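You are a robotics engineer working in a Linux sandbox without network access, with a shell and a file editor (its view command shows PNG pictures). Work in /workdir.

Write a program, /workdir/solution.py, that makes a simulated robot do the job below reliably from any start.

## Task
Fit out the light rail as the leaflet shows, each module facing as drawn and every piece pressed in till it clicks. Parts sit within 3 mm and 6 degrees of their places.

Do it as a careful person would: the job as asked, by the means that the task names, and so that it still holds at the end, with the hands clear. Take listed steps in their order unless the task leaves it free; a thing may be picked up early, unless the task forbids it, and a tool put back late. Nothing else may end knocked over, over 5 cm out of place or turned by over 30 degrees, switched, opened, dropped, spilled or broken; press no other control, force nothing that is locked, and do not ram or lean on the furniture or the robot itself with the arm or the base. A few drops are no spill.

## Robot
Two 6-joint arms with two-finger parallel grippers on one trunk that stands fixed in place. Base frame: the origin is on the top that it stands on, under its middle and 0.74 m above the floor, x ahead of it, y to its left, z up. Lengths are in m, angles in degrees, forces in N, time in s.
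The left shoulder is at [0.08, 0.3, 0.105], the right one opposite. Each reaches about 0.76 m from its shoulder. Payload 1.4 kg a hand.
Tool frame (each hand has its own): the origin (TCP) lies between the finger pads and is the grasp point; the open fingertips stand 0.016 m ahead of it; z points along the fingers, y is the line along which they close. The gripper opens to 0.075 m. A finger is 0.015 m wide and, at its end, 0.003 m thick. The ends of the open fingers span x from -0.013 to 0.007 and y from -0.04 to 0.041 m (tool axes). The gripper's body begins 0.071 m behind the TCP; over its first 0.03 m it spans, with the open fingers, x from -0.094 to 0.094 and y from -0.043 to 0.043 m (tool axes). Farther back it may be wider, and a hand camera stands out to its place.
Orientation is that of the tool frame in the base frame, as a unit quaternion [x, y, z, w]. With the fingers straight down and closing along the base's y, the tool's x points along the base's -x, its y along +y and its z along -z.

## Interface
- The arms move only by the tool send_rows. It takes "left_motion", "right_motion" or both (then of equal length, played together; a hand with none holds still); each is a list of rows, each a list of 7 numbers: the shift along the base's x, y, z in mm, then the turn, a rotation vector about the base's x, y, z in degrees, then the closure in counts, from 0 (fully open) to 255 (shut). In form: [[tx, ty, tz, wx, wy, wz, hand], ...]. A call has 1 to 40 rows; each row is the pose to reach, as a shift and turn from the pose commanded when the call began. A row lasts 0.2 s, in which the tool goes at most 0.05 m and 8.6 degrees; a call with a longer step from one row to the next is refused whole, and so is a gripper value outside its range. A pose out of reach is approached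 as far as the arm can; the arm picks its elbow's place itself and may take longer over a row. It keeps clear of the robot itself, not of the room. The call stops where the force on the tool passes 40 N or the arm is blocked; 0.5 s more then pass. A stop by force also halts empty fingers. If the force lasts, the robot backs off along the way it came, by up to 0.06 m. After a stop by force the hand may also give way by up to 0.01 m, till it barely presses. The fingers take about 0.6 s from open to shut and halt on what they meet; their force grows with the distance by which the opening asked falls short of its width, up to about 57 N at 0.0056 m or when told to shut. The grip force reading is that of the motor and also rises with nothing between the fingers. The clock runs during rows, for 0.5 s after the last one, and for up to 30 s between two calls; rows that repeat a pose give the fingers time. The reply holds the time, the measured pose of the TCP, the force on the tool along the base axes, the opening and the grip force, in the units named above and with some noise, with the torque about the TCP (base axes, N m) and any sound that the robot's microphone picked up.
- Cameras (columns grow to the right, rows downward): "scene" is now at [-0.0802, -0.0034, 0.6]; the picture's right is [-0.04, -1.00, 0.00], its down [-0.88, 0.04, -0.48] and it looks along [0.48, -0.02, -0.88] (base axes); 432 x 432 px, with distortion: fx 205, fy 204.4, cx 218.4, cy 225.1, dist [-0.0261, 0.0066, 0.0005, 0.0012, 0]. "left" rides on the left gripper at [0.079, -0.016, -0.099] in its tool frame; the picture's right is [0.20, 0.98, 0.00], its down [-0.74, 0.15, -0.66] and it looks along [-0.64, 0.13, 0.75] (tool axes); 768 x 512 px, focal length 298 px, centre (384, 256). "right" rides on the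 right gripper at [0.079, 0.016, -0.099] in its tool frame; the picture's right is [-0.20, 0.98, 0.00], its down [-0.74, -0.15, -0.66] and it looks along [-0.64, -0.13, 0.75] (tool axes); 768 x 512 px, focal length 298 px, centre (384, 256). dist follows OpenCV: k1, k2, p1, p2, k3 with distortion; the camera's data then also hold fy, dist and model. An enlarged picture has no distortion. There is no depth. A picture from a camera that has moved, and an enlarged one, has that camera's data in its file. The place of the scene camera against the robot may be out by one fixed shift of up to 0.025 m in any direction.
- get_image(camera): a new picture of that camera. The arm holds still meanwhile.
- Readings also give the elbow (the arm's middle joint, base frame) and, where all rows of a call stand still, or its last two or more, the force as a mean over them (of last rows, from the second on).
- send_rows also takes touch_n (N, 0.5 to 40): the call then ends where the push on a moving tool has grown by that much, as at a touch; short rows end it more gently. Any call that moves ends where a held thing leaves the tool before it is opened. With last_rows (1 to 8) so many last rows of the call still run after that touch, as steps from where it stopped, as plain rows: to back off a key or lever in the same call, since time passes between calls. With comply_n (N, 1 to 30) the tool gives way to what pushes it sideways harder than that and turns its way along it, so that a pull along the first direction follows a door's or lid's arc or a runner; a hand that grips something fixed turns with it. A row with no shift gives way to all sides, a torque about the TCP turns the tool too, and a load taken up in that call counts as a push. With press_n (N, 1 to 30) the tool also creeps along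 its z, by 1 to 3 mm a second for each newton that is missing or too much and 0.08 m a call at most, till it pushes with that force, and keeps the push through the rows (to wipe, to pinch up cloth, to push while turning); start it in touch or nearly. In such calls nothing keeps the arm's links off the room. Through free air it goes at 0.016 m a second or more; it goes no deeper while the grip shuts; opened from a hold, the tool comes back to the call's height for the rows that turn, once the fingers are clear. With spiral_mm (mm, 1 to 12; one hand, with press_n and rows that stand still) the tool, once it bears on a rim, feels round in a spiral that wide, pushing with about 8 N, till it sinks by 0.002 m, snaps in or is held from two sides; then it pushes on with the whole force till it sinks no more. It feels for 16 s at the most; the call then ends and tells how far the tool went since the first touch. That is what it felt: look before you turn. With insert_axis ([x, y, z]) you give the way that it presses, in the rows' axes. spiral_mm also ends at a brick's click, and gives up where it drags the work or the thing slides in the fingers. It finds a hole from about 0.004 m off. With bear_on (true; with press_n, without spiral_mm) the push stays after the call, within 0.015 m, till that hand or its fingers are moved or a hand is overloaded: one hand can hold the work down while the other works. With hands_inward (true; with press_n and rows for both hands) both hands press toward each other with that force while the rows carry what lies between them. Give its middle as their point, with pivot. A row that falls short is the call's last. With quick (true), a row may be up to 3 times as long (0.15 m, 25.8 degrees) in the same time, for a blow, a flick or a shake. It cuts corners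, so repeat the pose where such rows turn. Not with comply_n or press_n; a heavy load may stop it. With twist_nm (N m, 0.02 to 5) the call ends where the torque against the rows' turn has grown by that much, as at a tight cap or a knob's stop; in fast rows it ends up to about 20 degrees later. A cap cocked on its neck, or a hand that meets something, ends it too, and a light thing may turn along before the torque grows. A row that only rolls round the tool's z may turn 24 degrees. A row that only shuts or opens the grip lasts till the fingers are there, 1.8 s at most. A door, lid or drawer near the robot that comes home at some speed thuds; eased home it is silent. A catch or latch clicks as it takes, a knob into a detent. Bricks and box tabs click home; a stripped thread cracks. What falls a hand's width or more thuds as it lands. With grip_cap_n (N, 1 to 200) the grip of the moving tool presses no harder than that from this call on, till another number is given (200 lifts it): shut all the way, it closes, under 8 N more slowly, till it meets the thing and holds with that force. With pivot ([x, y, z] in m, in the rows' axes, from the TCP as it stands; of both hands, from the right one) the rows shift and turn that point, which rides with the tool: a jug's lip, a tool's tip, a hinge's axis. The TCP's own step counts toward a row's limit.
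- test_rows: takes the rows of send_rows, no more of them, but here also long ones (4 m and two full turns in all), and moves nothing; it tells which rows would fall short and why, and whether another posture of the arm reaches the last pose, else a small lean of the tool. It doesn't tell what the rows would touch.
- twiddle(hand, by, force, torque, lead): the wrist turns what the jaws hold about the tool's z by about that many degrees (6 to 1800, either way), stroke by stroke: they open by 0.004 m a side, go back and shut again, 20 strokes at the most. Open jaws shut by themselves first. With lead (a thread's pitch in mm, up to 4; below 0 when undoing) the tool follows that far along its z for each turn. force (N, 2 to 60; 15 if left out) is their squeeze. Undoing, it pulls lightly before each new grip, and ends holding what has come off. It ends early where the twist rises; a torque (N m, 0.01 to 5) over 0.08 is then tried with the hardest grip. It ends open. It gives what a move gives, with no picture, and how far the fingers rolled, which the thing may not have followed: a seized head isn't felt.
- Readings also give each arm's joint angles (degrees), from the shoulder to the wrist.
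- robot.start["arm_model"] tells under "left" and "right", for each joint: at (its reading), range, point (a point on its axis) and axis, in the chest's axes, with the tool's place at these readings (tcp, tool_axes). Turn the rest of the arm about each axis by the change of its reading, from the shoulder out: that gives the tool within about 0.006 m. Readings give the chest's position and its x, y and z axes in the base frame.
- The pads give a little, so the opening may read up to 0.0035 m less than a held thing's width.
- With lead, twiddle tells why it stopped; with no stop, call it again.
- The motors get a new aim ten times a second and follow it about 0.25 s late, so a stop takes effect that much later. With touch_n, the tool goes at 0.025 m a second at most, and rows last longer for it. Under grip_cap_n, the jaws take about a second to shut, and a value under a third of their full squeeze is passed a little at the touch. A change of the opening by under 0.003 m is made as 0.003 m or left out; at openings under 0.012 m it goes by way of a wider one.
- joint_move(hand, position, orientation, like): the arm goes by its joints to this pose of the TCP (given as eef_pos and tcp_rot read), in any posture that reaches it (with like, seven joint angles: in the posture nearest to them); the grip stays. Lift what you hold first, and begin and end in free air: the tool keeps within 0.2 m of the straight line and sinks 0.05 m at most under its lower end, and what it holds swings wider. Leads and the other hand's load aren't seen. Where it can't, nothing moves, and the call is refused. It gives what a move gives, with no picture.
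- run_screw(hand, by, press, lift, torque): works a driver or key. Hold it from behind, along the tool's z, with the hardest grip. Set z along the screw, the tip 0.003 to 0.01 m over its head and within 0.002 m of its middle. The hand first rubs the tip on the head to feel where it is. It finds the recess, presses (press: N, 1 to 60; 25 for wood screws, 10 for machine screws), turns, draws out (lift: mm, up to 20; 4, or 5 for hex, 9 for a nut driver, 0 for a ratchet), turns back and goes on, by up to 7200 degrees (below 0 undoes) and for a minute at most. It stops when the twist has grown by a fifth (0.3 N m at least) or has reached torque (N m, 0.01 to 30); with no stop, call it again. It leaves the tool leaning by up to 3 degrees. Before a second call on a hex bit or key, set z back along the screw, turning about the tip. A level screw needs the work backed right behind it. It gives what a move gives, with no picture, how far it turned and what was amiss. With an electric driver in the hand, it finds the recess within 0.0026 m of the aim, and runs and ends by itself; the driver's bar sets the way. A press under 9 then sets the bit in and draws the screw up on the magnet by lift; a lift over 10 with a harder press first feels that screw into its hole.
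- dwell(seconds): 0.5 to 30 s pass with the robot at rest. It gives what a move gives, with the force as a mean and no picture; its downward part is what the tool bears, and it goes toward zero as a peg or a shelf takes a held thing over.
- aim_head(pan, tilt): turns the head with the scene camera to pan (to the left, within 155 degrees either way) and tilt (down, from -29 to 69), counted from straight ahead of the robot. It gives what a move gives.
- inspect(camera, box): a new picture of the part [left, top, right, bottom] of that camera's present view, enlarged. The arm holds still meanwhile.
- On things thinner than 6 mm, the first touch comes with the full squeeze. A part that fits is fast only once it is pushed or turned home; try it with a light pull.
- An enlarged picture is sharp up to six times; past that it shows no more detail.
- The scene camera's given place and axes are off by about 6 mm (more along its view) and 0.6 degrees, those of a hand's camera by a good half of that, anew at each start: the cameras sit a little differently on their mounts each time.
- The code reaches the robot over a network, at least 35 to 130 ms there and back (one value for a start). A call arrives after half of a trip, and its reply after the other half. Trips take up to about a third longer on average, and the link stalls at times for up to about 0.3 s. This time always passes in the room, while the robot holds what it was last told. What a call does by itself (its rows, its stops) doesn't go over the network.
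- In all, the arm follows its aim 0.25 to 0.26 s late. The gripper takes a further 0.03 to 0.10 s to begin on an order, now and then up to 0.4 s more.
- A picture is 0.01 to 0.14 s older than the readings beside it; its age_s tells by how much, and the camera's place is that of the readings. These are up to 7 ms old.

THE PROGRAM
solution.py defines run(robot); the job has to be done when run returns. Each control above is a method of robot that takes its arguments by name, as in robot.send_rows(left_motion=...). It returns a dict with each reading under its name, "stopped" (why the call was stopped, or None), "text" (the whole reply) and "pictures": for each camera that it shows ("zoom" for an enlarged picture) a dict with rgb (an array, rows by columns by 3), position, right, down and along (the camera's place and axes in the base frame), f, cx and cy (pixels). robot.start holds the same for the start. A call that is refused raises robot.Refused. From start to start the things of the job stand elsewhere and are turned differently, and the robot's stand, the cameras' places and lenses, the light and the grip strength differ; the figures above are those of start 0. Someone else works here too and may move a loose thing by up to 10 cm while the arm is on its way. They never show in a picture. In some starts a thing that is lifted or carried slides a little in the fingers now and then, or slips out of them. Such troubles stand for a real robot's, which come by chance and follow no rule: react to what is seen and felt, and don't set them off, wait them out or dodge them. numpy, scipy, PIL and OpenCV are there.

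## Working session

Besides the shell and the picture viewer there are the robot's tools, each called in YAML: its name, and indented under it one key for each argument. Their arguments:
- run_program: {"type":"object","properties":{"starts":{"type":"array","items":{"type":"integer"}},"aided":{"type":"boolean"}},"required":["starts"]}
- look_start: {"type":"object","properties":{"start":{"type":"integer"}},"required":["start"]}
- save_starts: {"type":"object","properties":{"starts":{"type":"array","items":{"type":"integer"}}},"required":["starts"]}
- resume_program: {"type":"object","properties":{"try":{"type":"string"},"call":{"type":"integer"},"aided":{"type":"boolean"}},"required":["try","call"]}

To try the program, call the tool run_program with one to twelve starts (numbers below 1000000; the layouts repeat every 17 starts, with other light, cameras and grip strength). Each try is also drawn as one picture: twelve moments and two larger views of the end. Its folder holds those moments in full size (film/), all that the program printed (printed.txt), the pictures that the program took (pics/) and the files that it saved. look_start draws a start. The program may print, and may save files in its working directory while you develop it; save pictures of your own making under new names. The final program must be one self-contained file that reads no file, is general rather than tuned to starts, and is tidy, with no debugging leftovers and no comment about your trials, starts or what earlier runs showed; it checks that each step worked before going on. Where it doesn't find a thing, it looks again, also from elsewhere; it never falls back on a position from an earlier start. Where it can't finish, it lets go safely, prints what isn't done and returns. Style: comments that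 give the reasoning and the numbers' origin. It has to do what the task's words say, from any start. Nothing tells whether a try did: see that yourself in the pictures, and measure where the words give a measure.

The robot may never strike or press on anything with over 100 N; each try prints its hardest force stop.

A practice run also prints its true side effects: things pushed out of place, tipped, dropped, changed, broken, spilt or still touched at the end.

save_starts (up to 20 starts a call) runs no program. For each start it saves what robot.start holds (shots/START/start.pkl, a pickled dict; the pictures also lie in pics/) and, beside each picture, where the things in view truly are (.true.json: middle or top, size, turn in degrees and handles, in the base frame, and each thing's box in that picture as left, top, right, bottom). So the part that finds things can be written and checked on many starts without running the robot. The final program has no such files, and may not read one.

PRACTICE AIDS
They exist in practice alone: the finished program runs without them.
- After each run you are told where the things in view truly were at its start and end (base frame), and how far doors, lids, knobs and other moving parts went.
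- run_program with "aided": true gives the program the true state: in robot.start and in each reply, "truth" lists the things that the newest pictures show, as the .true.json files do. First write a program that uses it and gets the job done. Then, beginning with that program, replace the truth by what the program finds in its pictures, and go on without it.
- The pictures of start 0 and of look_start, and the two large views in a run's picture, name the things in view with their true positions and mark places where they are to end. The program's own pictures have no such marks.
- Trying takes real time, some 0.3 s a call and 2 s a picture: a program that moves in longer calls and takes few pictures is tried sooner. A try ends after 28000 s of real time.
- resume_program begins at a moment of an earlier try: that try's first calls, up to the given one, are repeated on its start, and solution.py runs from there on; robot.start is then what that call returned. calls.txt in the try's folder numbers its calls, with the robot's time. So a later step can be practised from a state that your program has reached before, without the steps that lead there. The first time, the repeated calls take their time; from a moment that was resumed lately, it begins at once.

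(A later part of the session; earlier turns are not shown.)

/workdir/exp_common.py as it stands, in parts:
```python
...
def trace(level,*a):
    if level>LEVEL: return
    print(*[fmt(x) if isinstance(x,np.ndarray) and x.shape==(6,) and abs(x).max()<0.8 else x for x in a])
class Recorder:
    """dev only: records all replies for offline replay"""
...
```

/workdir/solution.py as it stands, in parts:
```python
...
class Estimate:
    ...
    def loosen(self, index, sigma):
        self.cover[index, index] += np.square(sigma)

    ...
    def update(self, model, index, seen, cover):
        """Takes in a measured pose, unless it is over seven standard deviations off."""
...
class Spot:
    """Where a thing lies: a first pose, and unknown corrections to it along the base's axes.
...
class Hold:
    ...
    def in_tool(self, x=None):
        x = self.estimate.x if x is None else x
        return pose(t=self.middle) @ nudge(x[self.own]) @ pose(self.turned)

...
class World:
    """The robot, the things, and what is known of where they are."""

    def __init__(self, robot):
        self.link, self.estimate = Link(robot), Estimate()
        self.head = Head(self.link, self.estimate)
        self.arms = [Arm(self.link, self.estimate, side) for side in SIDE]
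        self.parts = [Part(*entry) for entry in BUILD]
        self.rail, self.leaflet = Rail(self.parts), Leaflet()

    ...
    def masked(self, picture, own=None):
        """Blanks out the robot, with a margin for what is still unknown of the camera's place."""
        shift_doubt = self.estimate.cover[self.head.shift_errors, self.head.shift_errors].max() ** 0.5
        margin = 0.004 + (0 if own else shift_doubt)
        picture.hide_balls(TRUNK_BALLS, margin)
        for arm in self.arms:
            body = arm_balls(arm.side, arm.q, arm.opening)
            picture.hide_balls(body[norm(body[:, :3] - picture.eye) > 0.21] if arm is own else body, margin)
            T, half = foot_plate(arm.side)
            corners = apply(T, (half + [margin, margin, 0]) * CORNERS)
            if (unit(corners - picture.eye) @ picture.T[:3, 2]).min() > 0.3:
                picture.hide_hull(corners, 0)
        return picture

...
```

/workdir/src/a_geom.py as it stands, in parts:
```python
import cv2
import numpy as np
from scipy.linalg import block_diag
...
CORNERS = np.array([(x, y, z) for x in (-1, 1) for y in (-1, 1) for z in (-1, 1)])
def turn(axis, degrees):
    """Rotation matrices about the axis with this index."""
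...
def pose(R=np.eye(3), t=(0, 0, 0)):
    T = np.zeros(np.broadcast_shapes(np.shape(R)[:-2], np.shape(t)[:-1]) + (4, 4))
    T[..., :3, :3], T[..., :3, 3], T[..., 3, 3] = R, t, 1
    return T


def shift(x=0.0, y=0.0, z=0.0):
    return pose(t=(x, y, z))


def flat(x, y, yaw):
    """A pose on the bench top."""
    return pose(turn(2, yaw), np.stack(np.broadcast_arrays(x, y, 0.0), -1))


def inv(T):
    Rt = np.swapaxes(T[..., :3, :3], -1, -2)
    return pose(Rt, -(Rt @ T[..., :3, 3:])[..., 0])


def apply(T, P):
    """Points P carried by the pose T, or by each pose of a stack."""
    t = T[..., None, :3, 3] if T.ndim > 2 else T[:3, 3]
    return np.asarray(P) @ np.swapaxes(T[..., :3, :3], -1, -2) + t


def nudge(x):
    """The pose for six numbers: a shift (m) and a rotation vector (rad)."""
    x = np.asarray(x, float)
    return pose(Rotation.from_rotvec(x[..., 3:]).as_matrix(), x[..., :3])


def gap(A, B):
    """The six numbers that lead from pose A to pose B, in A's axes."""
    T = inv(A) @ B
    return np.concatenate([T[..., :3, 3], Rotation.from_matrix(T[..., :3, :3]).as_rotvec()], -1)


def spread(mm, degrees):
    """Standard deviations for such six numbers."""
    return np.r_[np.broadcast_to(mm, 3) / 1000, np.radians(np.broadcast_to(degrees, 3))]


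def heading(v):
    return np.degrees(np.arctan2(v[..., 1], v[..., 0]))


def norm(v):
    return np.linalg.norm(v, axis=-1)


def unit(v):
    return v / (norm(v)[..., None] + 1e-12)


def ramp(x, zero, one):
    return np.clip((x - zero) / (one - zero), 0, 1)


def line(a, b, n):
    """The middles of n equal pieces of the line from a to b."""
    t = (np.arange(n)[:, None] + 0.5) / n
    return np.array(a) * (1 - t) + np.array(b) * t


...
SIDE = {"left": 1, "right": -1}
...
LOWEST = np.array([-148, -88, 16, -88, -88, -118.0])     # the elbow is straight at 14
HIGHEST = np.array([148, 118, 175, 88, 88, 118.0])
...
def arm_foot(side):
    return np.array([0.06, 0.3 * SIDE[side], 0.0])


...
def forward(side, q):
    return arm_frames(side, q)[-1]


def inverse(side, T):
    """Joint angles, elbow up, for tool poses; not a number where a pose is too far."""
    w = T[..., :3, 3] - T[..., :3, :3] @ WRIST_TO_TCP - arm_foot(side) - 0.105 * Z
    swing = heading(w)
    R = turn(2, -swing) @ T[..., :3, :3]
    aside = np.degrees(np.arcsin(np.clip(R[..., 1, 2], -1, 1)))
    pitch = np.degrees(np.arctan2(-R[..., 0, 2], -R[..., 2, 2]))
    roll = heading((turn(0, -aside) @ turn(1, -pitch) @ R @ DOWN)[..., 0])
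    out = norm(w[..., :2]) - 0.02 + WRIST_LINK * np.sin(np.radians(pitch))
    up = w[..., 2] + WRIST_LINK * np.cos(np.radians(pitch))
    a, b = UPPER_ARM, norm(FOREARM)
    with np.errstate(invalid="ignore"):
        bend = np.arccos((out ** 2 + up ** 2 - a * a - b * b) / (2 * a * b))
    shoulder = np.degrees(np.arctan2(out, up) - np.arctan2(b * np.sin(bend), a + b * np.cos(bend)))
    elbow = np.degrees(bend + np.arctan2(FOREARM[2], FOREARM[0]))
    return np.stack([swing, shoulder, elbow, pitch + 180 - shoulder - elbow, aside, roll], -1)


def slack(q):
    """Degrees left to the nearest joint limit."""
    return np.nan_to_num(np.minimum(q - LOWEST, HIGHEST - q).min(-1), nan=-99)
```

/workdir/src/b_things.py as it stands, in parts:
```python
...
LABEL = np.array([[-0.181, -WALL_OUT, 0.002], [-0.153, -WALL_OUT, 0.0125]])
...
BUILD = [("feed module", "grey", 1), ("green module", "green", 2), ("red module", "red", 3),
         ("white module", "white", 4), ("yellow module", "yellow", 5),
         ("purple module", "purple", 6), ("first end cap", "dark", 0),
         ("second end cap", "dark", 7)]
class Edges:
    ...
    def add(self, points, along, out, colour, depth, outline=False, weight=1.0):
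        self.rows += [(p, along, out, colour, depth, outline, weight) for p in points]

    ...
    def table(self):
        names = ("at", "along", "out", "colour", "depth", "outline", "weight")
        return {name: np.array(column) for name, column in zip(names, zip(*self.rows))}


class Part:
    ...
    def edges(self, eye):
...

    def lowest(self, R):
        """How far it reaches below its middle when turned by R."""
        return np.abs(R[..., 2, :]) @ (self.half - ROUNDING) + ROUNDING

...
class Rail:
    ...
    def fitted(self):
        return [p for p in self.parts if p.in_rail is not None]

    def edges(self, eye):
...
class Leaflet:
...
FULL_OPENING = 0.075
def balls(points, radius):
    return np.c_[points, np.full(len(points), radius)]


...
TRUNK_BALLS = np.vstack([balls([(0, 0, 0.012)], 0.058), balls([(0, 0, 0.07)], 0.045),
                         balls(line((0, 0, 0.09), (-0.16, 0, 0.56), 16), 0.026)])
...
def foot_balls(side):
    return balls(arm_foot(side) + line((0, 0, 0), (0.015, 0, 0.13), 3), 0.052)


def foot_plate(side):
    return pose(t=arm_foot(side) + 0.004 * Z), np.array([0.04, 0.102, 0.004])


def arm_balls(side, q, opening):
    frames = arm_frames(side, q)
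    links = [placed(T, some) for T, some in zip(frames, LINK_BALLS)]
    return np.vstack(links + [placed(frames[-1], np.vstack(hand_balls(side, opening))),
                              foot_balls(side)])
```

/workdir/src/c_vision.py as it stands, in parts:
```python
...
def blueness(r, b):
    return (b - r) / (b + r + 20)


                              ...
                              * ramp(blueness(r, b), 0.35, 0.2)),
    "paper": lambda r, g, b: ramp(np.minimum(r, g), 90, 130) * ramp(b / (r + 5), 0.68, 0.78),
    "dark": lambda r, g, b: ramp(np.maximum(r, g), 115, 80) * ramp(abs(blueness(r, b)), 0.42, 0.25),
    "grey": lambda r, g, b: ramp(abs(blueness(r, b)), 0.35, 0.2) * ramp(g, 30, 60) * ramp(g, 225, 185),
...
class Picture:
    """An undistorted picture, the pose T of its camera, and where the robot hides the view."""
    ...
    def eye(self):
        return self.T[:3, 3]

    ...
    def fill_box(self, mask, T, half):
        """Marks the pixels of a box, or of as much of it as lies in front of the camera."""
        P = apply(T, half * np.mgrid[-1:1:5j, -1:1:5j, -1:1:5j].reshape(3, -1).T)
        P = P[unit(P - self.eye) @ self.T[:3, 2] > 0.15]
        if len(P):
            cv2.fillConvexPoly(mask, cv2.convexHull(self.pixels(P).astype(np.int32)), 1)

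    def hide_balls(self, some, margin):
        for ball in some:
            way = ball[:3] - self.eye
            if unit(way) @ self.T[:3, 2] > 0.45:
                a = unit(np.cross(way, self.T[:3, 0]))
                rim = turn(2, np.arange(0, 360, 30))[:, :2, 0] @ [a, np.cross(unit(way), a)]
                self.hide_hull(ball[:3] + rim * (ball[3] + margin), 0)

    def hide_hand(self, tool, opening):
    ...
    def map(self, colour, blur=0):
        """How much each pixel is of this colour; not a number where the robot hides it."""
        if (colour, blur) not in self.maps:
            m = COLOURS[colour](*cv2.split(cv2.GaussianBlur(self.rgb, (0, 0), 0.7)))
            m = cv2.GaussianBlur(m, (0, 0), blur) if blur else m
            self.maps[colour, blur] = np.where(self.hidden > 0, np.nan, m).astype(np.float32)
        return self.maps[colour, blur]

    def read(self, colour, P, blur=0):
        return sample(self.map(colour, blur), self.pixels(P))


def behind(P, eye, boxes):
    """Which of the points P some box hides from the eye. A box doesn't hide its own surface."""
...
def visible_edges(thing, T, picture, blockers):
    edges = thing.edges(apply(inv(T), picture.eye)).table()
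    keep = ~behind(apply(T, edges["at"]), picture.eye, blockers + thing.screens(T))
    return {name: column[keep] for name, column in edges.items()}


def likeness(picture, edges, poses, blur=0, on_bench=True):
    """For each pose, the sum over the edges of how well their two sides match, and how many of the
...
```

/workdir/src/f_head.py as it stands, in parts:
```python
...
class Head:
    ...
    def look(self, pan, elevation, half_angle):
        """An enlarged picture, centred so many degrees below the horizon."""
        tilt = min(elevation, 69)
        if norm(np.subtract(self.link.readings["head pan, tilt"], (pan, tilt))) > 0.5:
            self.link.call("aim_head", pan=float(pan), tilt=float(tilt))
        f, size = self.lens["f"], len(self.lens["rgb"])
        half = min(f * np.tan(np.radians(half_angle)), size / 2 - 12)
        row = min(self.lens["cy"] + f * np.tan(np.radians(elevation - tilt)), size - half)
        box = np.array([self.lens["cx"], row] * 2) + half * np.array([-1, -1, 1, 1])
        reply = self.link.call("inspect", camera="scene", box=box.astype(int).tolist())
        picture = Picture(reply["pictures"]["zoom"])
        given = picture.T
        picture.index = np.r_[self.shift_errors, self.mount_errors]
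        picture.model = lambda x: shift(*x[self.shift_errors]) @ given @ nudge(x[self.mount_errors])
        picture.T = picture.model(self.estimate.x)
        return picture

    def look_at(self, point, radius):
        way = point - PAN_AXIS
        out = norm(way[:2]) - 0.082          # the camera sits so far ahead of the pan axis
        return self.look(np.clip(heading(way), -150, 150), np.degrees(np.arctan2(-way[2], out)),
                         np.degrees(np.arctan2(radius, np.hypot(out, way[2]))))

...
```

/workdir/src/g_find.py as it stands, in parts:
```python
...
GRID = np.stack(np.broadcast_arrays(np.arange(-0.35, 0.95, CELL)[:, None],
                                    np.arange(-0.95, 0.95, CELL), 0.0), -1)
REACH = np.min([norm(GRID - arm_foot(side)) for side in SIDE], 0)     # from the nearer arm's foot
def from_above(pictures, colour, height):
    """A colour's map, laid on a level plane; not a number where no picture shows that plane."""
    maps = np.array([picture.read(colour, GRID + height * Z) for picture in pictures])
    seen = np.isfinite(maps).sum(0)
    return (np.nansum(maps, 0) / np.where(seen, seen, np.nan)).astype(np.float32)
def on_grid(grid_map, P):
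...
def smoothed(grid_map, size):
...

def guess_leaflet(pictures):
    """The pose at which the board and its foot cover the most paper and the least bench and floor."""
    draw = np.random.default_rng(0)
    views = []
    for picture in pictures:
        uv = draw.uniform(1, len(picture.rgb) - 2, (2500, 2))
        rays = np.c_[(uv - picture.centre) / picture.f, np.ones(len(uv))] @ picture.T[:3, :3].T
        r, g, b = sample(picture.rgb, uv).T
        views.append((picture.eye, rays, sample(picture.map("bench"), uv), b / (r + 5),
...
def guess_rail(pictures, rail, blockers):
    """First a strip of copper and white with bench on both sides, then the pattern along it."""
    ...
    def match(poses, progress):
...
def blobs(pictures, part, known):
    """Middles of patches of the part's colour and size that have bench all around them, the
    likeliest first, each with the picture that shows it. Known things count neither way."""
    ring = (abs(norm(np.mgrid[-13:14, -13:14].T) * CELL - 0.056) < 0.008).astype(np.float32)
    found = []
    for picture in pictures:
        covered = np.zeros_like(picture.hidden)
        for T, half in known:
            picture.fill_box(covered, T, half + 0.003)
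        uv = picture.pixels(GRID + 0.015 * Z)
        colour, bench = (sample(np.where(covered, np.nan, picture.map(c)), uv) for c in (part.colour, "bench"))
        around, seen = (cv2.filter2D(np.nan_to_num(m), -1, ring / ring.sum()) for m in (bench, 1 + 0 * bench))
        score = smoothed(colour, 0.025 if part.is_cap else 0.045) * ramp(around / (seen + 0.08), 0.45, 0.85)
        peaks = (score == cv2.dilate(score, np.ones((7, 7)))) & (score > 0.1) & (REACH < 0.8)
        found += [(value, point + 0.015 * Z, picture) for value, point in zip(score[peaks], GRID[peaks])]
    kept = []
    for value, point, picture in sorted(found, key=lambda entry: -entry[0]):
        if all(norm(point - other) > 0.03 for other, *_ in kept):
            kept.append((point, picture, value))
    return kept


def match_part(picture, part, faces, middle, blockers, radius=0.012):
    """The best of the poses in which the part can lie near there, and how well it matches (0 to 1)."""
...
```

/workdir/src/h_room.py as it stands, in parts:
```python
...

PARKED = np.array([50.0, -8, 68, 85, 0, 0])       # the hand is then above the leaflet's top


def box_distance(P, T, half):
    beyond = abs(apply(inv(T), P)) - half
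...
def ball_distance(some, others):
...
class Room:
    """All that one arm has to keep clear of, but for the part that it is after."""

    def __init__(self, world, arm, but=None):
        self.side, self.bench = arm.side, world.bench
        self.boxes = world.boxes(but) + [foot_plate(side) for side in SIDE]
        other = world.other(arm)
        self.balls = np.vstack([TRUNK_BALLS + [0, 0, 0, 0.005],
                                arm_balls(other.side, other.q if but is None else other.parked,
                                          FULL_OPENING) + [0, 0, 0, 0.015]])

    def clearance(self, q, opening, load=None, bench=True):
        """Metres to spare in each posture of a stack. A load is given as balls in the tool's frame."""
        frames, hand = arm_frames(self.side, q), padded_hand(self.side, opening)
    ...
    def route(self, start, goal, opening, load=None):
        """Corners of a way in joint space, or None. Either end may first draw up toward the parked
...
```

```bash
cd /workdir && cat > src/e_arm.py <<'E'
# ------------------------------------------------------------------ driving an arm
# A joint is a spring with friction: it stays behind its command by a dead band, and beyond that
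# presses in proportion to the distance. Both figures are measured from commands and readings.

PLAY = np.array([0.24, 0.58, 0.50, 0.30, 0.30, 0.38])      # degrees, half the dead band
STIFFNESS = np.array([80, 80, 80, 10, 10, 10])             # N m per radian
PARKED = np.array([50.0, -8, 68, 85, 0, 0])                # the hand is then above the leaflet's top


class Setback(Exception):
    """A step didn't go as planned."""


class Link:
    """The robot's controls, and the newest of its readings."""

    def __init__(self, robot):
        self.robot, self.readings = robot, dict(robot.start)

    def call(self, control, **arguments):
        try:
            reply = getattr(self.robot, control)(**arguments)
        except self.robot.Refused as refusal:
            raise Setback(f"{control} was refused: {refusal}") from None
        self.readings.update(reply)
        return reply


class Arm:
    """Joint angles here are the true ones as far as they are known, not the readings."""

    def __init__(self, link, estimate, side):
        self.link, self.estimate, self.side = link, estimate, side
        self.lens = link.readings["pictures"][side]
        self.mount = inv(self.read_pose) @ Picture(self.lens).T
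        # The wrist's readings are the worst; the figures for the mount are the stated ones.
        self.joint_errors = estimate.add([0.7, 0.8, 1.0, 2.0, 2.0, 3.0])
        self.mount_errors = estimate.add(spread(2.2, 0.3))
        self.aim, self.asked = self.read_pose, FULL_OPENING      # as last commanded
        self.leads = np.array([PLAY, PLAY])                      # for falling and for rising angles
        self.last_looked, self.parked = self.q, PARKED * [SIDE[side], 1, 1, 1, 1, 1]
        self.clicked = False

    def reading(self, name):
        return self.link.readings[f"{self.side}_{name}"]

    @property
    def read_pose(self):
        return pose(Rotation.from_quat(self.reading("tcp_rot")).as_matrix(), self.reading("eef_pos"))

    @property
    def q(self):
        return inverse(self.side, self.read_pose, True) + self.estimate.x[self.joint_errors]

    def model(self, x):
        return forward(self.side, inverse(self.side, self.read_pose, True) + x[self.joint_errors])

    @property
    def tool(self):
        return forward(self.side, self.q)

    @property
    def opening(self):
        return self.reading("gripper_width")

    def look(self, box=None):
        if box is None:
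            data = self.link.call("get_image", camera=self.side)["pictures"][self.side]
        else:
            data = self.link.call("inspect", camera=self.side, box=box)["pictures"]["zoom"]
        # The joints' errors change with the posture, by about 0.2 degrees over a long move.
        travel = abs(self.q - self.last_looked).max()
        self.estimate.loosen(self.joint_errors, 0.03 + 0.2 * np.sqrt(min(travel / 40, 1)))
        self.last_looked, read = self.q, inverse(self.side, self.read_pose, True)
        picture = Picture(data)
        picture.camera, picture.index = self, np.r_[self.joint_errors, self.mount_errors]
        picture.model = lambda x: (forward(self.side, read + x[self.joint_errors]) @ self.mount
                                   @ nudge(x[self.mount_errors]))
        picture.T = picture.model(self.estimate.x)
        picture.hide_hand(self.tool, self.opening)
        return picture

    def look_at(self, point, radius):
        """An enlarged picture round a point, from where the hand is."""
        seen = apply(inv(self.tool @ self.mount), point)
        size = np.array(self.lens["rgb"].shape[1::-1])
        half = size * np.clip(self.lens["f"] * radius / seen[2] / size[1], 1 / 12, 1 / 2)
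        middle = np.clip(size / 2 + self.lens["f"] * seen[:2] / seen[2], half, size - half)
        return self.look(np.r_[middle - half, middle + half].round().astype(int).tolist())

    def send(self, path):
        """Commands these joint angles, one row each."""
        path = np.array(path) - self.estimate.x[self.joint_errors]
        if not np.isfinite(path).all():
            raise Setback("a pose is out of reach")
        poses = forward(self.side, np.clip(path, LOWEST - 1, HIGHEST + 1))
        closure = round(255 * (1 - self.asked / FULL_OPENING))
        while len(poses):
            turns = Rotation.from_matrix(poses[:40, :3, :3] @ self.aim[:3, :3].T).as_rotvec(degrees=True)
            n = np.argmax(np.r_[norm(turns) > 130, True])       # rotation vectors wrap at 180
            rows = [[*map(float, 1000 * (T[:3, 3] - self.aim[:3, 3])), *map(float, w), closure]
                    for T, w in zip(poses[:n], turns)]
            reply = self.link.call("send_rows", **{self.side + "_motion": rows})
            self.clicked |= "snap" in reply["text"] or "click" in reply["text"]
            trace(1 if "heard" in reply["text"] else 9, [l for l in reply["text"].split("\n") if "heard" in l])
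            self.aim, poses = self.read_pose if reply["stopped"] else poses[n - 1], poses[n:]
            if reply["stopped"]:
                raise Setback(f"the {self.side} arm stopped: {reply['stopped']}")

    def lead(self, way):
        """How far commands have to be ahead for the joints to move this way."""
        return np.where(way > 0, self.leads[1], self.leads[0]) * np.clip(way / 0.03, -1, 1)

    def learn(self, way, q):
        """Friction changes with the posture; a joint's miss in free air tells by how much."""
        over = np.clip((self.q - q) * np.sign(way), -0.3, 0.3) * (abs(way) > 0.15)
        self.leads[(way > 0) * 1, range(6)] -= 0.6 * over
        self.leads = np.clip(self.leads, 0.2 * PLAY, 2 * PLAY)

    def travel(self, corners, mm=32, degrees=6):
        """Goes on straight lines in joint space through the corners, by so much a row."""
        fine = np.vstack([np.linspace(a, b, 40) for a, b in zip([self.q, *corners], corners)])
        T = forward(self.side, fine)
        moves = gap(T[:-1], T[1:])
        cost = np.max([norm(moves[:, :3]) * 1000 / mm, np.degrees(norm(moves[:, 3:])) / degrees,
                       abs(np.diff(fine, axis=0)).max(1) / (1.5 * degrees)], 0)
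        way = np.r_[0, np.cumsum(cost + 1e-9)]
        # Half steps at both ends keep a held part from being jerked.
        marks = np.cumsum(np.r_[0.5, np.ones(int(way[-1])), 0.5])
        path = np.array([np.interp(marks * way[-1] / marks[-1], way, joint) for joint in fine.T]).T
        self.send([*path, path[-1] + 0.7 * self.lead(path[-1] - path[-2])])

    def glide(self, T, mm=10, free=True):
        """Goes straight to a tool pose, after taking up the joints' play."""
        move = gap(self.tool, T)
        n = 2 + int(max(norm(move[:3]) * 1000 / mm, np.degrees(norm(move[3:])) / 4))
        path = inverse(self.side, self.tool @ nudge(np.linspace(0 * move, move, n)), True)
        way = path[-1] - path[0]
        self.send([*path, path[-1]] + self.lead(way))
        if free:
            self.learn(way, path[-1])

    def reach(self, T, mm):
        """Glides to a tool pose till the readings are within so many mm, and tells if they are."""
        for _ in range(3):
            self.glide(T)
            miss = gap(T, self.tool)
            if norm(miss[:3]) < mm / 1000 and norm(miss[3:]) < np.radians(1.2):
                return True
        return False

    def descent(self, T):
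        """The ways that the joints turn as the tool goes down from this pose."""
        q, lower = inverse(self.side, np.array([T, shift(z=-0.01) @ T]))
        return q, np.where(lower - q > -0.01, 1.0, -1.0)

    def poise(self, T):
        """Comes to a tool pose close by with each joint's play taken up as for going down from it.
        It then goes down without a step sideways."""
        q, way = self.descent(T)
        back, ahead = q + self.lead(-way) - 0.3 * way, q + self.lead(way)
        self.send([back, back, q, (q + ahead) / 2, ahead, ahead])
        self.learn(way, q)

    def bear(self, T, point, forces):
        """Commands the tool poses T so that a point, given in the tool's frame, pushes straight
        down with these forces. A lower pose alone would let the soft wrist walk sideways."""
        rows = []
        for at, force in zip(T, forces):
            q, way = self.descent(at)
            heights = apply(forward(self.side, [q, *(q + 0.01 * np.eye(6))]), [point])[:, 0, 2]
            torques = force * (heights[0] - heights[1:]) / np.radians(0.01)
            rows.append(q + self.lead(way) + np.degrees(torques / STIFFNESS))
        self.send(rows)

    def relax(self):
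        """Brings the command back to where the arm is, so that it presses on nothing."""
        sent = inverse(self.side, self.aim, True) + self.estimate.x[self.joint_errors]
        self.send(np.linspace(sent, self.q, 3 + int(abs(self.q - sent).max() / 2))[1:])

    def grip(self, width):
        """Sets the opening; zero is the full squeeze."""
        self.asked = width
        self.send([self.q] * 2)
E
python - <<'E'
s=open('/workdir/src/a_geom.py').read()
s=s.replace('''def inverse(side, T):
    """Joint angles, elbow up, for tool poses; not a number where a pose is too far."""''','''def inverse(side, T, stretch=False):
    """Joint angles, elbow up, for tool poses. Where a pose is too far they are not a number, or
    with stretch those of the straight arm."""''')
s=s.replace('''    with np.errstate(invalid="ignore"):
        bend = np.arccos((out ** 2 + up ** 2 - a * a - b * b) / (2 * a * b))
''','''    cosine = (out ** 2 + up ** 2 - a * a - b * b) / (2 * a * b)
    bend = np.where((cosine < 1) | stretch, np.arccos(np.clip(cosine, -1, 1)), np.nan)
''')
open('/workdir/src/a_geom.py','w').write(s)
s=open('/workdir/src/h_room.py').read()
s=s.replace('''PARKED = np.array([50.0, -8, 68, 85, 0, 0])       # the hand is then above the leaflet's top


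''','')
s=s.replace('''    """All that one arm has to keep clear of, but for the part that it is after."""

    def __init__(self, world, arm, but=None):
        self.side, self.bench = arm.side, world.bench
        self.boxes = world.boxes(but) + [foot_plate(side) for side in SIDE]''','''    """All that one arm has to keep clear of while the other is parked, but for some things."""

    def __init__(self, world, arm, *but):
        self.side, self.bench = arm.side, world.bench
        self.boxes = world.boxes(*but) + [foot_plate(side) for side in SIDE]''')
s=s.replace('''arm_balls(other.side, other.q if but is None else other.parked,
                                          FULL_OPENING)''','''arm_balls(other.side, other.parked, FULL_OPENING)''')
open('/workdir/src/h_room.py','w').write(s)
s=open('/workdir/src/f_head.py').read()
s=s.replace("        picture.index = np.r_[self.shift_errors, self.mount_errors]","        picture.camera, picture.index = self, np.r_[self.shift_errors, self.mount_errors]")
s=s.replace("np.degrees(np.arctan2(radius, np.hypot(out, way[2]))))","max(np.degrees(np.arctan2(radius, np.hypot(out, way[2]))), 9))")
open('/workdir/src/f_head.py','w').write(s)
s=open('/workdir/src/g_find.py').read()
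s=s.replace('''def guess_leaflet''','''def bench_map(pictures):
    """1 on the bench top, which is convex. The thin blue legs of other benches are left out."""
    blue = (smoothed(from_above(pictures, "bench", 0), 0.06) > 0.85).astype(np.uint8)
    _, labels, stats, _ = cv2.connectedComponentsWithStats(cv2.dilate(blue, np.ones((33, 33))))
    top = cv2.dilate(blue * (labels == 1 + np.argmax(stats[1:, cv2.CC_STAT_AREA])), np.ones((9, 9)))
    return cv2.fillConvexPoly(np.zeros(blue.shape, np.float32), cv2.convexHull(cv2.findNonZero(top)), 1)


def guess_leaflet''')
s=s.replace("kept.append((point, picture, value))","kept.append((point, picture, value))")
open('/workdir/src/g_find.py','w').write(s)
s=open('/workdir/src/c_vision.py').read()
s=s.replace('''    "paper": lambda r, g, b: ramp(np.minimum(r, g), 90, 130) * ramp(b / (r + 5), 0.68, 0.78),\n''','''    "warm": lambda r, g, b: ramp(blueness(r, b), 0.05, -0.15),\n''')
open('/workdir/src/c_vision.py','w').write(s)
E
cat > src/k_world.py <<'E'
# ------------------------------------------------------------------ the world

class World:
    """The robot, the things, and what is known of where they are."""

    def __init__(self, robot):
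        self.link, self.estimate = Link(robot), Estimate()
        self.head = Head(self.link, self.estimate)
        self.arms = [Arm(self.link, self.estimate, side) for side in SIDE]
        self.parts = [Part(*entry) for entry in BUILD]
        self.rail, self.leaflet = Rail(self.parts), Leaflet()
        self.bench = None

    def other(self, arm):
        return self.arms[arm is self.arms[0]]

    def where(self, thing):
        if thing in self.rail.fitted():
            return self.rail.spot.T @ thing.in_rail
        return thing.spot.T if thing.spot else None

    def boxes(self, *but):
        return [box for thing in (*self.parts, self.rail, self.leaflet)
                if thing not in but and self.where(thing) is not None
                for box in thing.boxes(self.where(thing))]

    def held(self, arm):
        return next((part for part in self.parts if isinstance(part.spot, Hold) and part.spot.arm is arm), None)

    def missing(self):
        return [part for part in self.parts if self.where(part) is None]

    # -------------------------------------------------------------- moving about

    def go(self, arm, q):
        """Takes an arm to these joint angles by a clear way, with the other arm out of it."""
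        if abs(q - arm.q).max() < 2:
            return
        if abs(q - arm.parked).max() > 0:
            self.park(self.other(arm))
        part = self.held(arm)
        load = part.balls(part.spot.in_tool()) if part else None
        corners = Room(self, arm, part).route(arm.q, q, arm.opening, load)
        if corners is None:
            raise Setback(f"the {arm.side} arm has no clear way")
        arm.travel(corners)

    def park(self, *arms):
        for arm in arms:
            self.go(arm, arm.parked)

    def viewpoint(self, point, distance, facing=Z, arms=None):
        """The arm and the joint angles for a good view of a point on a face that looks this way,
        from that distance or as near as can be, and the cost of the view."""
        draw, best = np.random.default_rng(0), (None, None, np.inf)
        ways = unit(draw.normal(size=(6000, 3)) + facing + 0.7 * Z)
        ways = ways[(ways[:, 2] > 0.3) & (ways @ facing > 0.35)]
        far = distance * np.exp(draw.uniform(0, 1.2, len(ways)))
        right = unit(np.cross(ways, draw.normal(size=ways.shape)))
        # The fingers fill the lower half of the picture, so the point goes in the upper one.
        cameras = (pose(np.stack([right, np.cross(right, ways), -ways], -1), point + far[:, None] * ways)
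                   @ pose(turn(0, -20)))
        hiding = [box for box in self.boxes() if box_distance(point, *box) > 0.002]
        for arm in arms or self.arms:
            q = inverse(arm.side, cameras @ inv(arm.mount))
            costs = 2 * np.log(far / distance) - np.log(ways @ facing) + abs(q - arm.q).max(1) / 300
            costs += 0.5 * (abs(self.other(arm).q - self.other(arm).parked).max() > 2)
            k = np.flatnonzero(slack(q) > 4)
            k = k[np.argsort(costs[k])[:150]]
            if len(k):
                room = Room(self, arm)
                k = k[room.clearance(q[k], arm.opening) > 0.025]
            for n in k:
                sight_line = np.c_[line(point, cameras[n, :3, 3], 30), np.zeros(30)]
                near = point + 0.012 * CORNERS * [1, 1, 0.3] + 0.008 * facing
                if (costs[n] < best[2] and not behind(near, cameras[n, :3, 3], hiding).any() and
                        ball_distance(sight_line, np.vstack([room.balls, foot_balls(arm.side)])).min() > 0.01):
                    best = arm, q[n], costs[n]
        return best

    def view(self, *target, **options):
        """A hand's picture of a point, or None."""
        arm, q, _ = self.viewpoint(*target, **options)
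        if arm:
            self.go(arm, q)
            return self.look(arm)

    # -------------------------------------------------------------- looking

    def masked(self, picture):
        """Blanks out the robot, with a margin for what is still unknown of the camera's place."""
        shift_doubt = self.estimate.cover[self.head.shift_errors, self.head.shift_errors].max() ** 0.5
        margin = 0.004 + shift_doubt * (picture.camera is self.head)
        picture.hide_balls(TRUNK_BALLS, margin)
        for arm in self.arms:
            body = arm_balls(arm.side, arm.q, arm.opening)
            picture.hide_balls(body[(norm(body[:, :3] - picture.eye) > 0.21) | (picture.camera is not arm)], margin)
            T, half = foot_plate(arm.side)
            picture.fill_box(picture.hidden, T, half + [margin, margin, 0])
        return picture

    def look(self, arm):
        return self.masked(arm.look())

    def sweep(self):
        return [self.masked(picture) for picture in self.head.sweep()]

    def sight(self, picture, thing, **options):
        hiding = self.boxes(thing, *self.rail.fitted() if thing is self.rail else ())
        return sight(self.estimate, picture, thing, thing.spot, hiding, **options)

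    def lookouts(self, pictures):
        """Yields views from high up, first those that show the most of what the pictures don't.
        The hands stay above the leaflet's top, so these are safe before anything is known."""
        points = GRID[::4, ::4][(self.bench * (REACH < 0.75))[::4, ::4] > 0] + 0.015 * Z
        choices = [(arm, arm.parked + [swing * SIDE[arm.side], 0, 0, 0, 0, roll])
                   for arm in self.arms for swing in range(-140, 61, 40) for roll in (-100, 0, 100)]
        choices = [(arm, q) for arm, q in choices if Room(self, arm).clearance(q[None], FULL_OPENING) > 0.01]
        unseen, near = np.ones(len(points)), 0.004 * CORNERS[::2] / 0.2

        def shown(arm, q):
            camera = forward(arm.side, q) @ arm.mount
            x, y, z = apply(inv(camera), points).T
            clear = (abs(x) < 1.1 * z) & (y < 0) & (y > -0.75 * z) & ~behind(points, camera[:3, 3], self.boxes())
            return (clear * unseen / np.maximum(z, 0.4) ** 2).sum()

        for _ in range(10):
            for picture in pictures:
                unseen *= np.where(np.isfinite(picture.read("bench", points[:, None] + near)).all(1)
                                   & ~behind(points, picture.eye, self.leaflet.boxes(self.leaflet.spot.T) if self.leaflet.spot else []), 0.1, 1)
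            arm, q = choices.pop(np.argmax([shown(*choice) for choice in choices]))
            self.go(arm, q)
            pictures = [self.look(arm)]
            yield pictures

    def survey(self):
        """Finds the leaflet, the rail and the parts."""
        # The arms hide other parts of the bench once they are up. They rise within their own
        # planes and draw back as they do, so they meet nothing.
        pictures = self.sweep()
        for arm in self.arms:
            arm.travel([np.r_[arm.q[0], arm.parked[1:]], arm.parked])
        pictures += self.sweep()
        self.bench = bench_map(pictures)
        for views in itertools.chain([pictures], self.lookouts(pictures)):
            if not self.leaflet.spot:
                self.find_leaflet(views)
            if not self.rail.spot:
                self.find_rail(views)
            if self.leaflet.spot and self.rail.spot:
                break
        if not self.rail.spot:
            raise Setback("the rail can't be found")
        for picture in pictures if self.leaflet.spot else []:
            self.sight(picture, self.leaflet, frame=Leaflet.board)
        self.find_parts(pictures)
        self.calibrate()
        for views in self.lookouts(pictures) if self.missing() else []:
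            self.find_parts(views)
            if not self.missing():
                break
        self.find_arrow()

    def find_leaflet(self, pictures):
        T = guess_leaflet(pictures)
        if T is not None:
            self.leaflet.spot = Spot(self.estimate, flat(*T[:2, 3], heading(T[:3, 0])), 25, 4)

    def find_rail(self, pictures):
        T = guess_rail(pictures, self.rail, self.boxes())
        if T is None:
            return
        self.rail.spot = Spot(self.estimate, flat(*T[:2, 3], heading(T[:3, 0])), 50, 3)
        shown = [likeness(picture, visible_edges(self.rail, T, picture, self.boxes(self.rail)), T[None])[1][0]
                 for picture in pictures]
        best = pictures[np.argmax(shown)]
        if not self.sight(best, self.rail, guess=T, sigma=spread([4, 3, 4], [1, 0.7, 0.7])):
            self.rail.spot = None

    def calibrate(self):
        """Each hand looks at the rail from high up, which shows its joints' errors, and then at the
        leaflet if the arm's links come near that."""
        for arm in self.arms:
            high = np.array([arm.parked + [swing * SIDE[arm.side], 0, 0, 0, 0, roll]
                             for swing in range(-130, 31, 10) for roll in range(-105, 106, 15)])
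            high = high[Room(self, arm).clearance(high, FULL_OPENING) > 0.015]
            eyes = inv(forward(arm.side, high) @ arm.mount)
            targets = [(self.rail, np.eye(4), line(-0.21 * X, 0.21 * X, 15))] * 2
            if self.leaflet.spot and norm(self.leaflet.spot.T[:3, 3] - arm_foot(arm.side)) < 0.45:
                targets += [(self.leaflet, Leaflet.board, self.leaflet.edges(None).table()["at"])] * 2
            tried = np.zeros(len(high))
            for thing, frame, points in targets:
                x, y, z = apply(eyes, apply(thing.spot.T, points)).T
                shown = ((abs(x) < 1.1 * z) & (y < -0.05 * z) & (y > -0.75 * z)) / np.maximum(z, 0.3)
                q = high[np.argmax(shown.sum(0) * (1 - tried))]
                tried = np.maximum(tried, ramp(abs(high - q).max(1), 100, 0) * 0.7)
                self.go(arm, q)
                good = self.sight(self.look(arm), thing, frame=frame)
                trace(1, "calibrate", arm.side, thing.name, q, good, self.estimate.x[arm.joint_errors] * 1.0 + 0)

    def find_arrow(self):
        """Turns the rail's frame so that the yellow arrow is where that frame has it. The bare wall
        mirrors the blue bench, so the label is the only warm patch on it."""
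        label = np.array([(x, LABEL[0, 1], z) for x in np.linspace(*LABEL[:, 0], 9) for z in (0.005, 0.008, 0.011)])
        warmth = {}
        for distance in (0.2, 0.13, 0.3):
            for way in (0, 180):
                T = self.rail.spot.T @ pose(turn(2, way))
                picture = self.view(apply(T, LABEL.mean(0)), distance, -T[:3, 1])
                if picture and self.sight(picture, self.rail, frame=pose(t=turn(2, way) @ LABEL.mean(0))):
                    P = apply(self.rail.spot.T @ pose(turn(2, way)), label)
                    close = self.masked(picture.camera.look_at(P.mean(0), 0.04))
                    values = close.read("warm", P)[~behind(P, close.eye, self.boxes(self.rail))]
                    if np.isfinite(values).sum() > 12:
                        warmth[way] = np.nanmean(values)
                trace(1, "arrow", warmth)
                if max(warmth.values(), default=0) > 0.6:
                    break
            if max(warmth.values(), default=0) > 0.4 or (len(warmth) == 1 and min(warmth.values()) < 0.1):
                break
        if not warmth:
            raise Setback("the rail's arrow can't be seen")
        if warmth.get(180, 0.25) > warmth.get(0, 0.25):
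            self.rail.spot.first = self.rail.spot.first @ pose(turn(2, 180))

    def find_parts(self, pictures, fallen=False):
        """Looks closely at patches that may be missing parts. The white, grey and dark ones can be
        taken for each other at a glance, so they come last and the best matches are taken first."""
        for picture in pictures:
            picture.T = picture.model(self.estimate.x)
        closer = []
        for neutral in (False, True):
            parts = [part for part in self.missing() if (part.colour in ("white", "grey", "dark")) == neutral]
            matches = []
            for part in {part.colour: part for part in parts}.values():
                patches = [patch for patch in blobs(pictures, part, self.boxes()) if on_grid(self.bench, patch[0][None])[0] > 0]
                for point, picture, value in patches[:4]:
                    if value < 0.5 * patches[0][2]:
                        break
                    close = next((close for at, close in closer if norm(at - point) < 0.02), None)
                    if close is None:
                        close = self.masked(picture.camera.look_at(point, 0.07))
                        closer.append((point, close))
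                    faces = part.faces()[:None if fallen else 1]
                    matches.append((*match_part(close, part, faces, point, self.boxes()), close, part.colour))
            trace(1, "matches", [(round(m[0], 2), m[3], m[1] is not None and m[1][:2, 3].round(2).tolist()) for m in matches])
            for quality, T, close, colour in sorted(matches, key=lambda match: -match[0]):
                part = next((part for part in self.missing() if part.colour == colour), None)
                if part and quality > 0.35 and min(box_distance(T[:3, 3], *box) for box in self.boxes()) > 0.005:
                    part.spot, part.top_known = Spot(self.estimate, T), not part.is_cap
                    if not self.sight(close, part, sigma=spread(3, 3)):
                        part.spot = None
E
python - <<'E'
s=open('/workdir/src/a_geom.py').read()
s=s.replace("import cv2\n","import itertools\n\nimport cv2\n")
open('/workdir/src/a_geom.py','w').write(s)
s=open('/workdir/src/b_things.py').read()
s=s.replace('''    def lowest(self, R):''','''    def balls(self, T):
        """Its corners, edges and faces as balls."""
        grid = np.mgrid[-1:2, -1:2, -1:2].reshape(3, -1).T
        return balls(apply(T, (self.half - 0.004) * grid), 0.005)

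    def lowest(self, R):''')
open('/workdir/src/b_things.py','w').write(s)
E
cat > exp.py <<'E'
def report(w):
    tr=w.link.truths
    for part in w.parts:
        c=[t for t in tr if t['name'].split()[0]==part.name.split()[-2 if part.is_cap else 0]]
        if not part.spot or not c: print(part.name,'MISSING' if not part.spot else 'no truth',end='; ');continue
        T=part.spot.T;t=min(c,key=lambda t:norm(T[:2,3]-t['centre'][:2]));e=(T[:2,3]-t['centre'][:2])*1000
        yaw=heading(T[:3,2] if part.is_cap else T[:3,0])-t['yaw'];yaw=(yaw+90)%180-90 if part.is_cap else (yaw+180)%360-180
        print('%s (%.0f %.0f %.0f)'%(part.name[:3],*e,yaw),end='; ')
    print()
def run(robot):
    t0=time.time()
    w=World(Recorder(robot))
    w.link.truths=min(pickle.load(open('/workdir/truths.pkl','rb')).values() if isinstance(pickle.load(open('/workdir/truths.pkl','rb')),dict) else pickle.load(open('/workdir/truths.pkl','rb')),key=lambda tr:sum(min(norm(np.subtract(a['centre'],b['centre'])) for b in tr) for a in robot.start['truth']))
    try: w.survey()
    except Setback as e: print('SETBACK',e)
    report(w)
    print('rail',w.rail.spot.T[:2,3]*1000,round(heading(w.rail.spot.T[:3,0])),'real',round(time.time()-t0))
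E
cat > build.sh <<'E'
#!/bin/sh
# dev build
cd /workdir; cat src/[a-z]_*.py exp_common.py exp.py > solution.py; python -c "import ast;ast.parse(open('solution.py').read())"
E
chmod +x build.sh; ./build.sh
```

```text
(no output)
```

run_program:
  starts: [17,27,31]
  aided: true

```text
start 17: the program ran to its end; ended at 111 s after 65 calls; force stops 0; side effects: none; picture: runs/021_start17/film.png
truly, at the start (base frame, m): feed module middle [0.735, 0.383, 0.013], turned 100.0 degrees; green light module middle [0.541, 0.495, 0.016], turned -39.0 degrees; red light module middle [0.315, -0.045, 0.016], turned 165.0 degrees; white light module middle [0.284, 0.225, 0.016], turned 48.0 degrees; yellow light module middle [0.115, 0.045, 0.016], turned 155.0 degrees; purple light module middle [0.163, -0.184, 0.016], turned -179.0 degrees; end cap middle [0.24, 0.146, 0.011], turned 100.0 degrees; end cap middle [0.163, 0.184, 0.011], turned 19.0 degrees; light rail leaflet middle [0.266, 0.544, 0.133], turned 36.0 degrees
truly, at the end (base frame, m): feed module middle [0.735, 0.383, 0.013], turned 100.0 degrees; green light module middle [0.541, 0.495, 0.016], turned -39.0 degrees; red light module middle [0.315, -0.045, 0.016], turned 165.0 degrees; white light module middle [0.284, 0.225, 0.016], turned 48.0 degrees; yellow light module middle [0.115, 0.045, 0.016], turned 155.0 degrees; purple light module middle [0.163, -0.184, 0.016], turned -179.0 degrees; end cap middle [0.24, 0.146, 0.011], turned 100.0 degrees; end cap middle [0.163, 0.184, 0.011], turned 19.0 degrees; light rail leaflet middle [0.266, 0.544, 0.133], turned 36.0 degrees
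matches [(np.float64(0.85), 'green', [0.52, 0.5]), (np.float64(0.79), 'red', [0.31, -0.04]), (np.float64(0.81), 'yellow', [0.11, 0.05]), (np.float64(0.85), 'purple', [0.17, -0.18])]
matches [(np.float64(0.51), 'grey', [0.72, 0.38]), (np.float64(0.16), 'grey', [0.18, 0.19]), (np.float64(0.23), 'grey', [0.14, 0.18]), (np.float64(0.31), 'grey', [0.27, 0.22]), (np.float64(0.68), 'white', [0.28, 0.22]), (np.float64(0.31), 'white', [0.72, 0.38]), (np.float64(0.7), 'dark', [0.16, 0.18]), (np.float64(0.7), 'dark', [0.16, 0.18]), (np.float64(0.62), 'dark', [0.24, 0.14]), (np.float64(0.35), 'dark', [0.72, 0.37])]
calibrate left rail [  0.  -8.  68.  85.   0. -75.] True [-0.25 -0.51 -0.72  0.4  -0.39 -1.65]
calibrate left rail [-10.  -8.  68.  85.   0. 105.] True [-0.19 -0.51 -0.43 -0.06 -0.07 -1.66]
calibrate left leaflet [  50.   -8.   68.   85.    0. -105.] True [ 0.51 -1.19 -0.45  0.51  0.05 -2.95]
calibrate left leaflet [60. -8. 68. 85.  0. 15.] False [ 0.51 -1.19 -0.45  0.51  0.05 -2.95]
calibrate right rail [70. -8. 68. 85.  0. 60.] False [0.00 0.00 0.00 | 0.00 0.00 0.00]
calibrate right rail [  60.   -8.   68.   85.    0. -105.] False [0.00 0.00 0.00 | 0.00 0.00 0.00]
arrow {}
arrow {180: np.float32(0.0)}
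fee (-5 14 -1); gre (-5 12 -1); red (-2 12 -0); whi (-2 12 -0); yel (-1 12 -1); pur (-1 12 -1); fir (-1 13 -1); sec (-1 12 71); 
rail [397.36 247.59] 44 real 72

start 27: the program ran to its end; ended at 148 s after 78 calls; force stops 0; side effects: none; picture: runs/021_start27/film.png
truly, at the start (base frame, m): feed module middle [0.188, -0.633, 0.013], turned -72.0 degrees; green light module middle [0.346, -0.623, 0.016], turned -26.0 degrees; red light module middle [0.376, -0.205, 0.016], turned -92.0 degrees; white light module middle [0.184, -0.366, 0.016], turned 92.0 degrees; yellow light module middle [0.312, 0.091, 0.016], turned 138.0 degrees; purple light module middle [0.223, 0.154, 0.016], turned -103.0 degrees; end cap middle [0.409, -0.063, 0.011], turned -121.0 degrees; end cap middle [0.372, -0.324, 0.011], turned -158.0 degrees; light rail leaflet middle [0.592, -0.27, 0.133], turned -86.0 degrees
truly, at the end (base frame, m): feed module middle [0.188, -0.633, 0.013], turned -72.0 degrees; green light module middle [0.346, -0.623, 0.016], turned -26.0 degrees; red light module middle [0.376, -0.205, 0.016], turned -92.0 degrees; white light module middle [0.184, -0.366, 0.016], turned 92.0 degrees; yellow light module middle [0.312, 0.091, 0.016], turned 138.0 degrees; end cap middle [0.409, -0.063, 0.011], turned -121.0 degrees; end cap middle [0.372, -0.324, 0.011], turned -158.0 degrees
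matches [(0, 'green', False), (np.float64(0.85), 'red', [0.38, -0.22]), (np.float64(0.87), 'yellow', [0.32, 0.08]), (np.float64(0.9), 'purple', [0.23, 0.14])]
matches [(0, 'grey', False), (0, 'grey', False), (np.float64(0.15), 'grey', [0.41, -0.09]), (np.float64(0.17), 'grey', [0.36, -0.33]), (0, 'white', False), (0, 'white', False), (np.float64(0.78), 'dark', [0.41, -0.08]), (np.float64(0.69), 'dark', [0.37, -0.34]), (0, 'dark', False), (0, 'dark', False)]
calibrate left rail [-70.  -8.  68.  85.   0.  30.] False [0.00 0.00 0.00 | 0.00 0.00 0.00]
calibrate left rail [-70.  -8.  68.  85.   0. -90.] False [0.00 0.00 0.00 | 0.00 0.00 0.00]
calibrate right rail [ 40.  -8.  68.  85.   0. -75.] True [-0.14 -0.19 -0.06 -0.06  0.94  0.7 ]
calibrate right rail [-20.  -8.  68.  85.   0.  90.] True [-0.7   0.14  0.36 -0.62  2.51  1.03]
matches []
matches [(np.float64(0.15), 'grey', [0.18, -0.62]), (np.float64(0.34), 'grey', [0.19, -0.35]), (np.float64(0.11), 'grey', [-0.02, -0.74]), (np.float64(0.59), 'white', [0.19, -0.36]), (np.float64(0.16), 'white', [0.18, -0.63]), (np.float64(0.11), 'white', [0.0, -0.74])]
matches []
matches []
matches [(np.float64(0.76), 'green', [0.34, -0.6])]
matches [(np.float64(0.61), 'grey', [0.19, -0.63])]
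arrow {0: np.float32(0.0)}
arrow {0: np.float32(0.0), 180: np.float32(0.87307936)}
fee (-2 -5 -1); gre (-3 -4 -1); red (5 -2 -1); whi (6 -0 -0); yel (8 -3 -0); pur (9 -3 -0); fir (7 -3 -0); sec (5 -2 -1); 
rail [ 240.55 -201.68] -90 real 100

start 31: the program ran to its end; ended at 154 s after 78 calls; force stops 0; side effects: none; picture: runs/021_start31/film.png
truly, at the start (base frame, m): feed module middle [0.334, -0.127, 0.013], turned -106.0 degrees; green light module middle [0.107, 0.153, 0.016], turned 21.0 degrees; red light module middle [0.015, 0.655, 0.016], turned 158.0 degrees; white light module middle [0.354, 0.336, 0.016], turned 51.0 degrees; yellow light module middle [0.176, 0.465, 0.016], turned 17.0 degrees; purple light module middle [0.33, 0.528, 0.016], turned 150.0 degrees; end cap middle [0.341, 0.186, 0.011], turned -108.0 degrees; end cap middle [0.294, 0.05, 0.011], turned -156.0 degrees; light rail leaflet middle [0.552, 0.383, 0.133], turned -104.0 degrees
truly, at the end (base frame, m): feed module middle [0.334, -0.127, 0.013], turned -106.0 degrees; green light module middle [0.107, 0.153, 0.016], turned 21.0 degrees; white light module middle [0.354, 0.336, 0.016], turned 51.0 degrees; purple light module middle [0.33, 0.528, 0.016], turned 150.0 degrees; end cap middle [0.341, 0.186, 0.011], turned -108.0 degrees; end cap middle [0.294, 0.05, 0.011], turned -156.0 degrees; light rail leaflet middle [0.552, 0.383, 0.133], turned -104.0 degrees
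matches [(np.float64(0.87), 'green', [0.11, 0.15]), (np.float64(0.89), 'red', [0.02, 0.65]), (0, 'yellow', False), (0, 'purple', False), (0, 'purple', False)]
matches [(np.float64(0.57), 'grey', [0.34, -0.13]), (np.float64(0.3), 'grey', [0.36, 0.33]), (np.float64(0.23), 'grey', [0.29, 0.04]), (np.float64(0.17), 'grey', [0.34, 0.17]), (np.float64(0.87), 'white', [0.36, 0.33]), (np.float64(0.37), 'white', [0.34, -0.13]), (np.float64(0.78), 'dark', [0.3, 0.05]), (np.float64(0.78), 'dark', [0.35, 0.18]), (np.float64(0.27), 'dark', [0.33, -0.13]), (0, 'dark', False)]
calibrate left rail [-30.  -8.  68.  85.   0.  75.] True [ 0.11  0.18  0.31  0.07 -0.53  2.78]
calibrate left rail [ 30.  -8.  68.  85.   0. -90.] True [ 0.37  0.92 -0.51  0.92 -1.65  3.19]
calibrate right rail [30. -8. 68. 85.  0. 30.] True [-0.06  0.55  1.24 -0.03 -1.72 -1.67]
calibrate right rail [ 70.  -8.  68.  85.   0. -60.] True [-0.29 -1.07  1.37  1.79 -1.97 -1.91]
matches [(np.float64(0.82), 'yellow', [0.17, 0.46])]
matches []
matches []
matches []
matches [(np.float64(0.82), 'purple', [0.33, 0.52])]
matches []
arrow {}
arrow {}
arrow {0: np.float32(0.004976753)}
arrow {0: np.float32(0.004976753)}
fee (-1 -3 -0); gre (2 -5 -0); red (4 -8 -0); whi (0 -7 -0); yel (6 -2 -1); pur (6 -4 -0); fir (-0 -6 -0); sec (-0 -5 -1); 
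rail [236.1  294.31] -91 real 98
```

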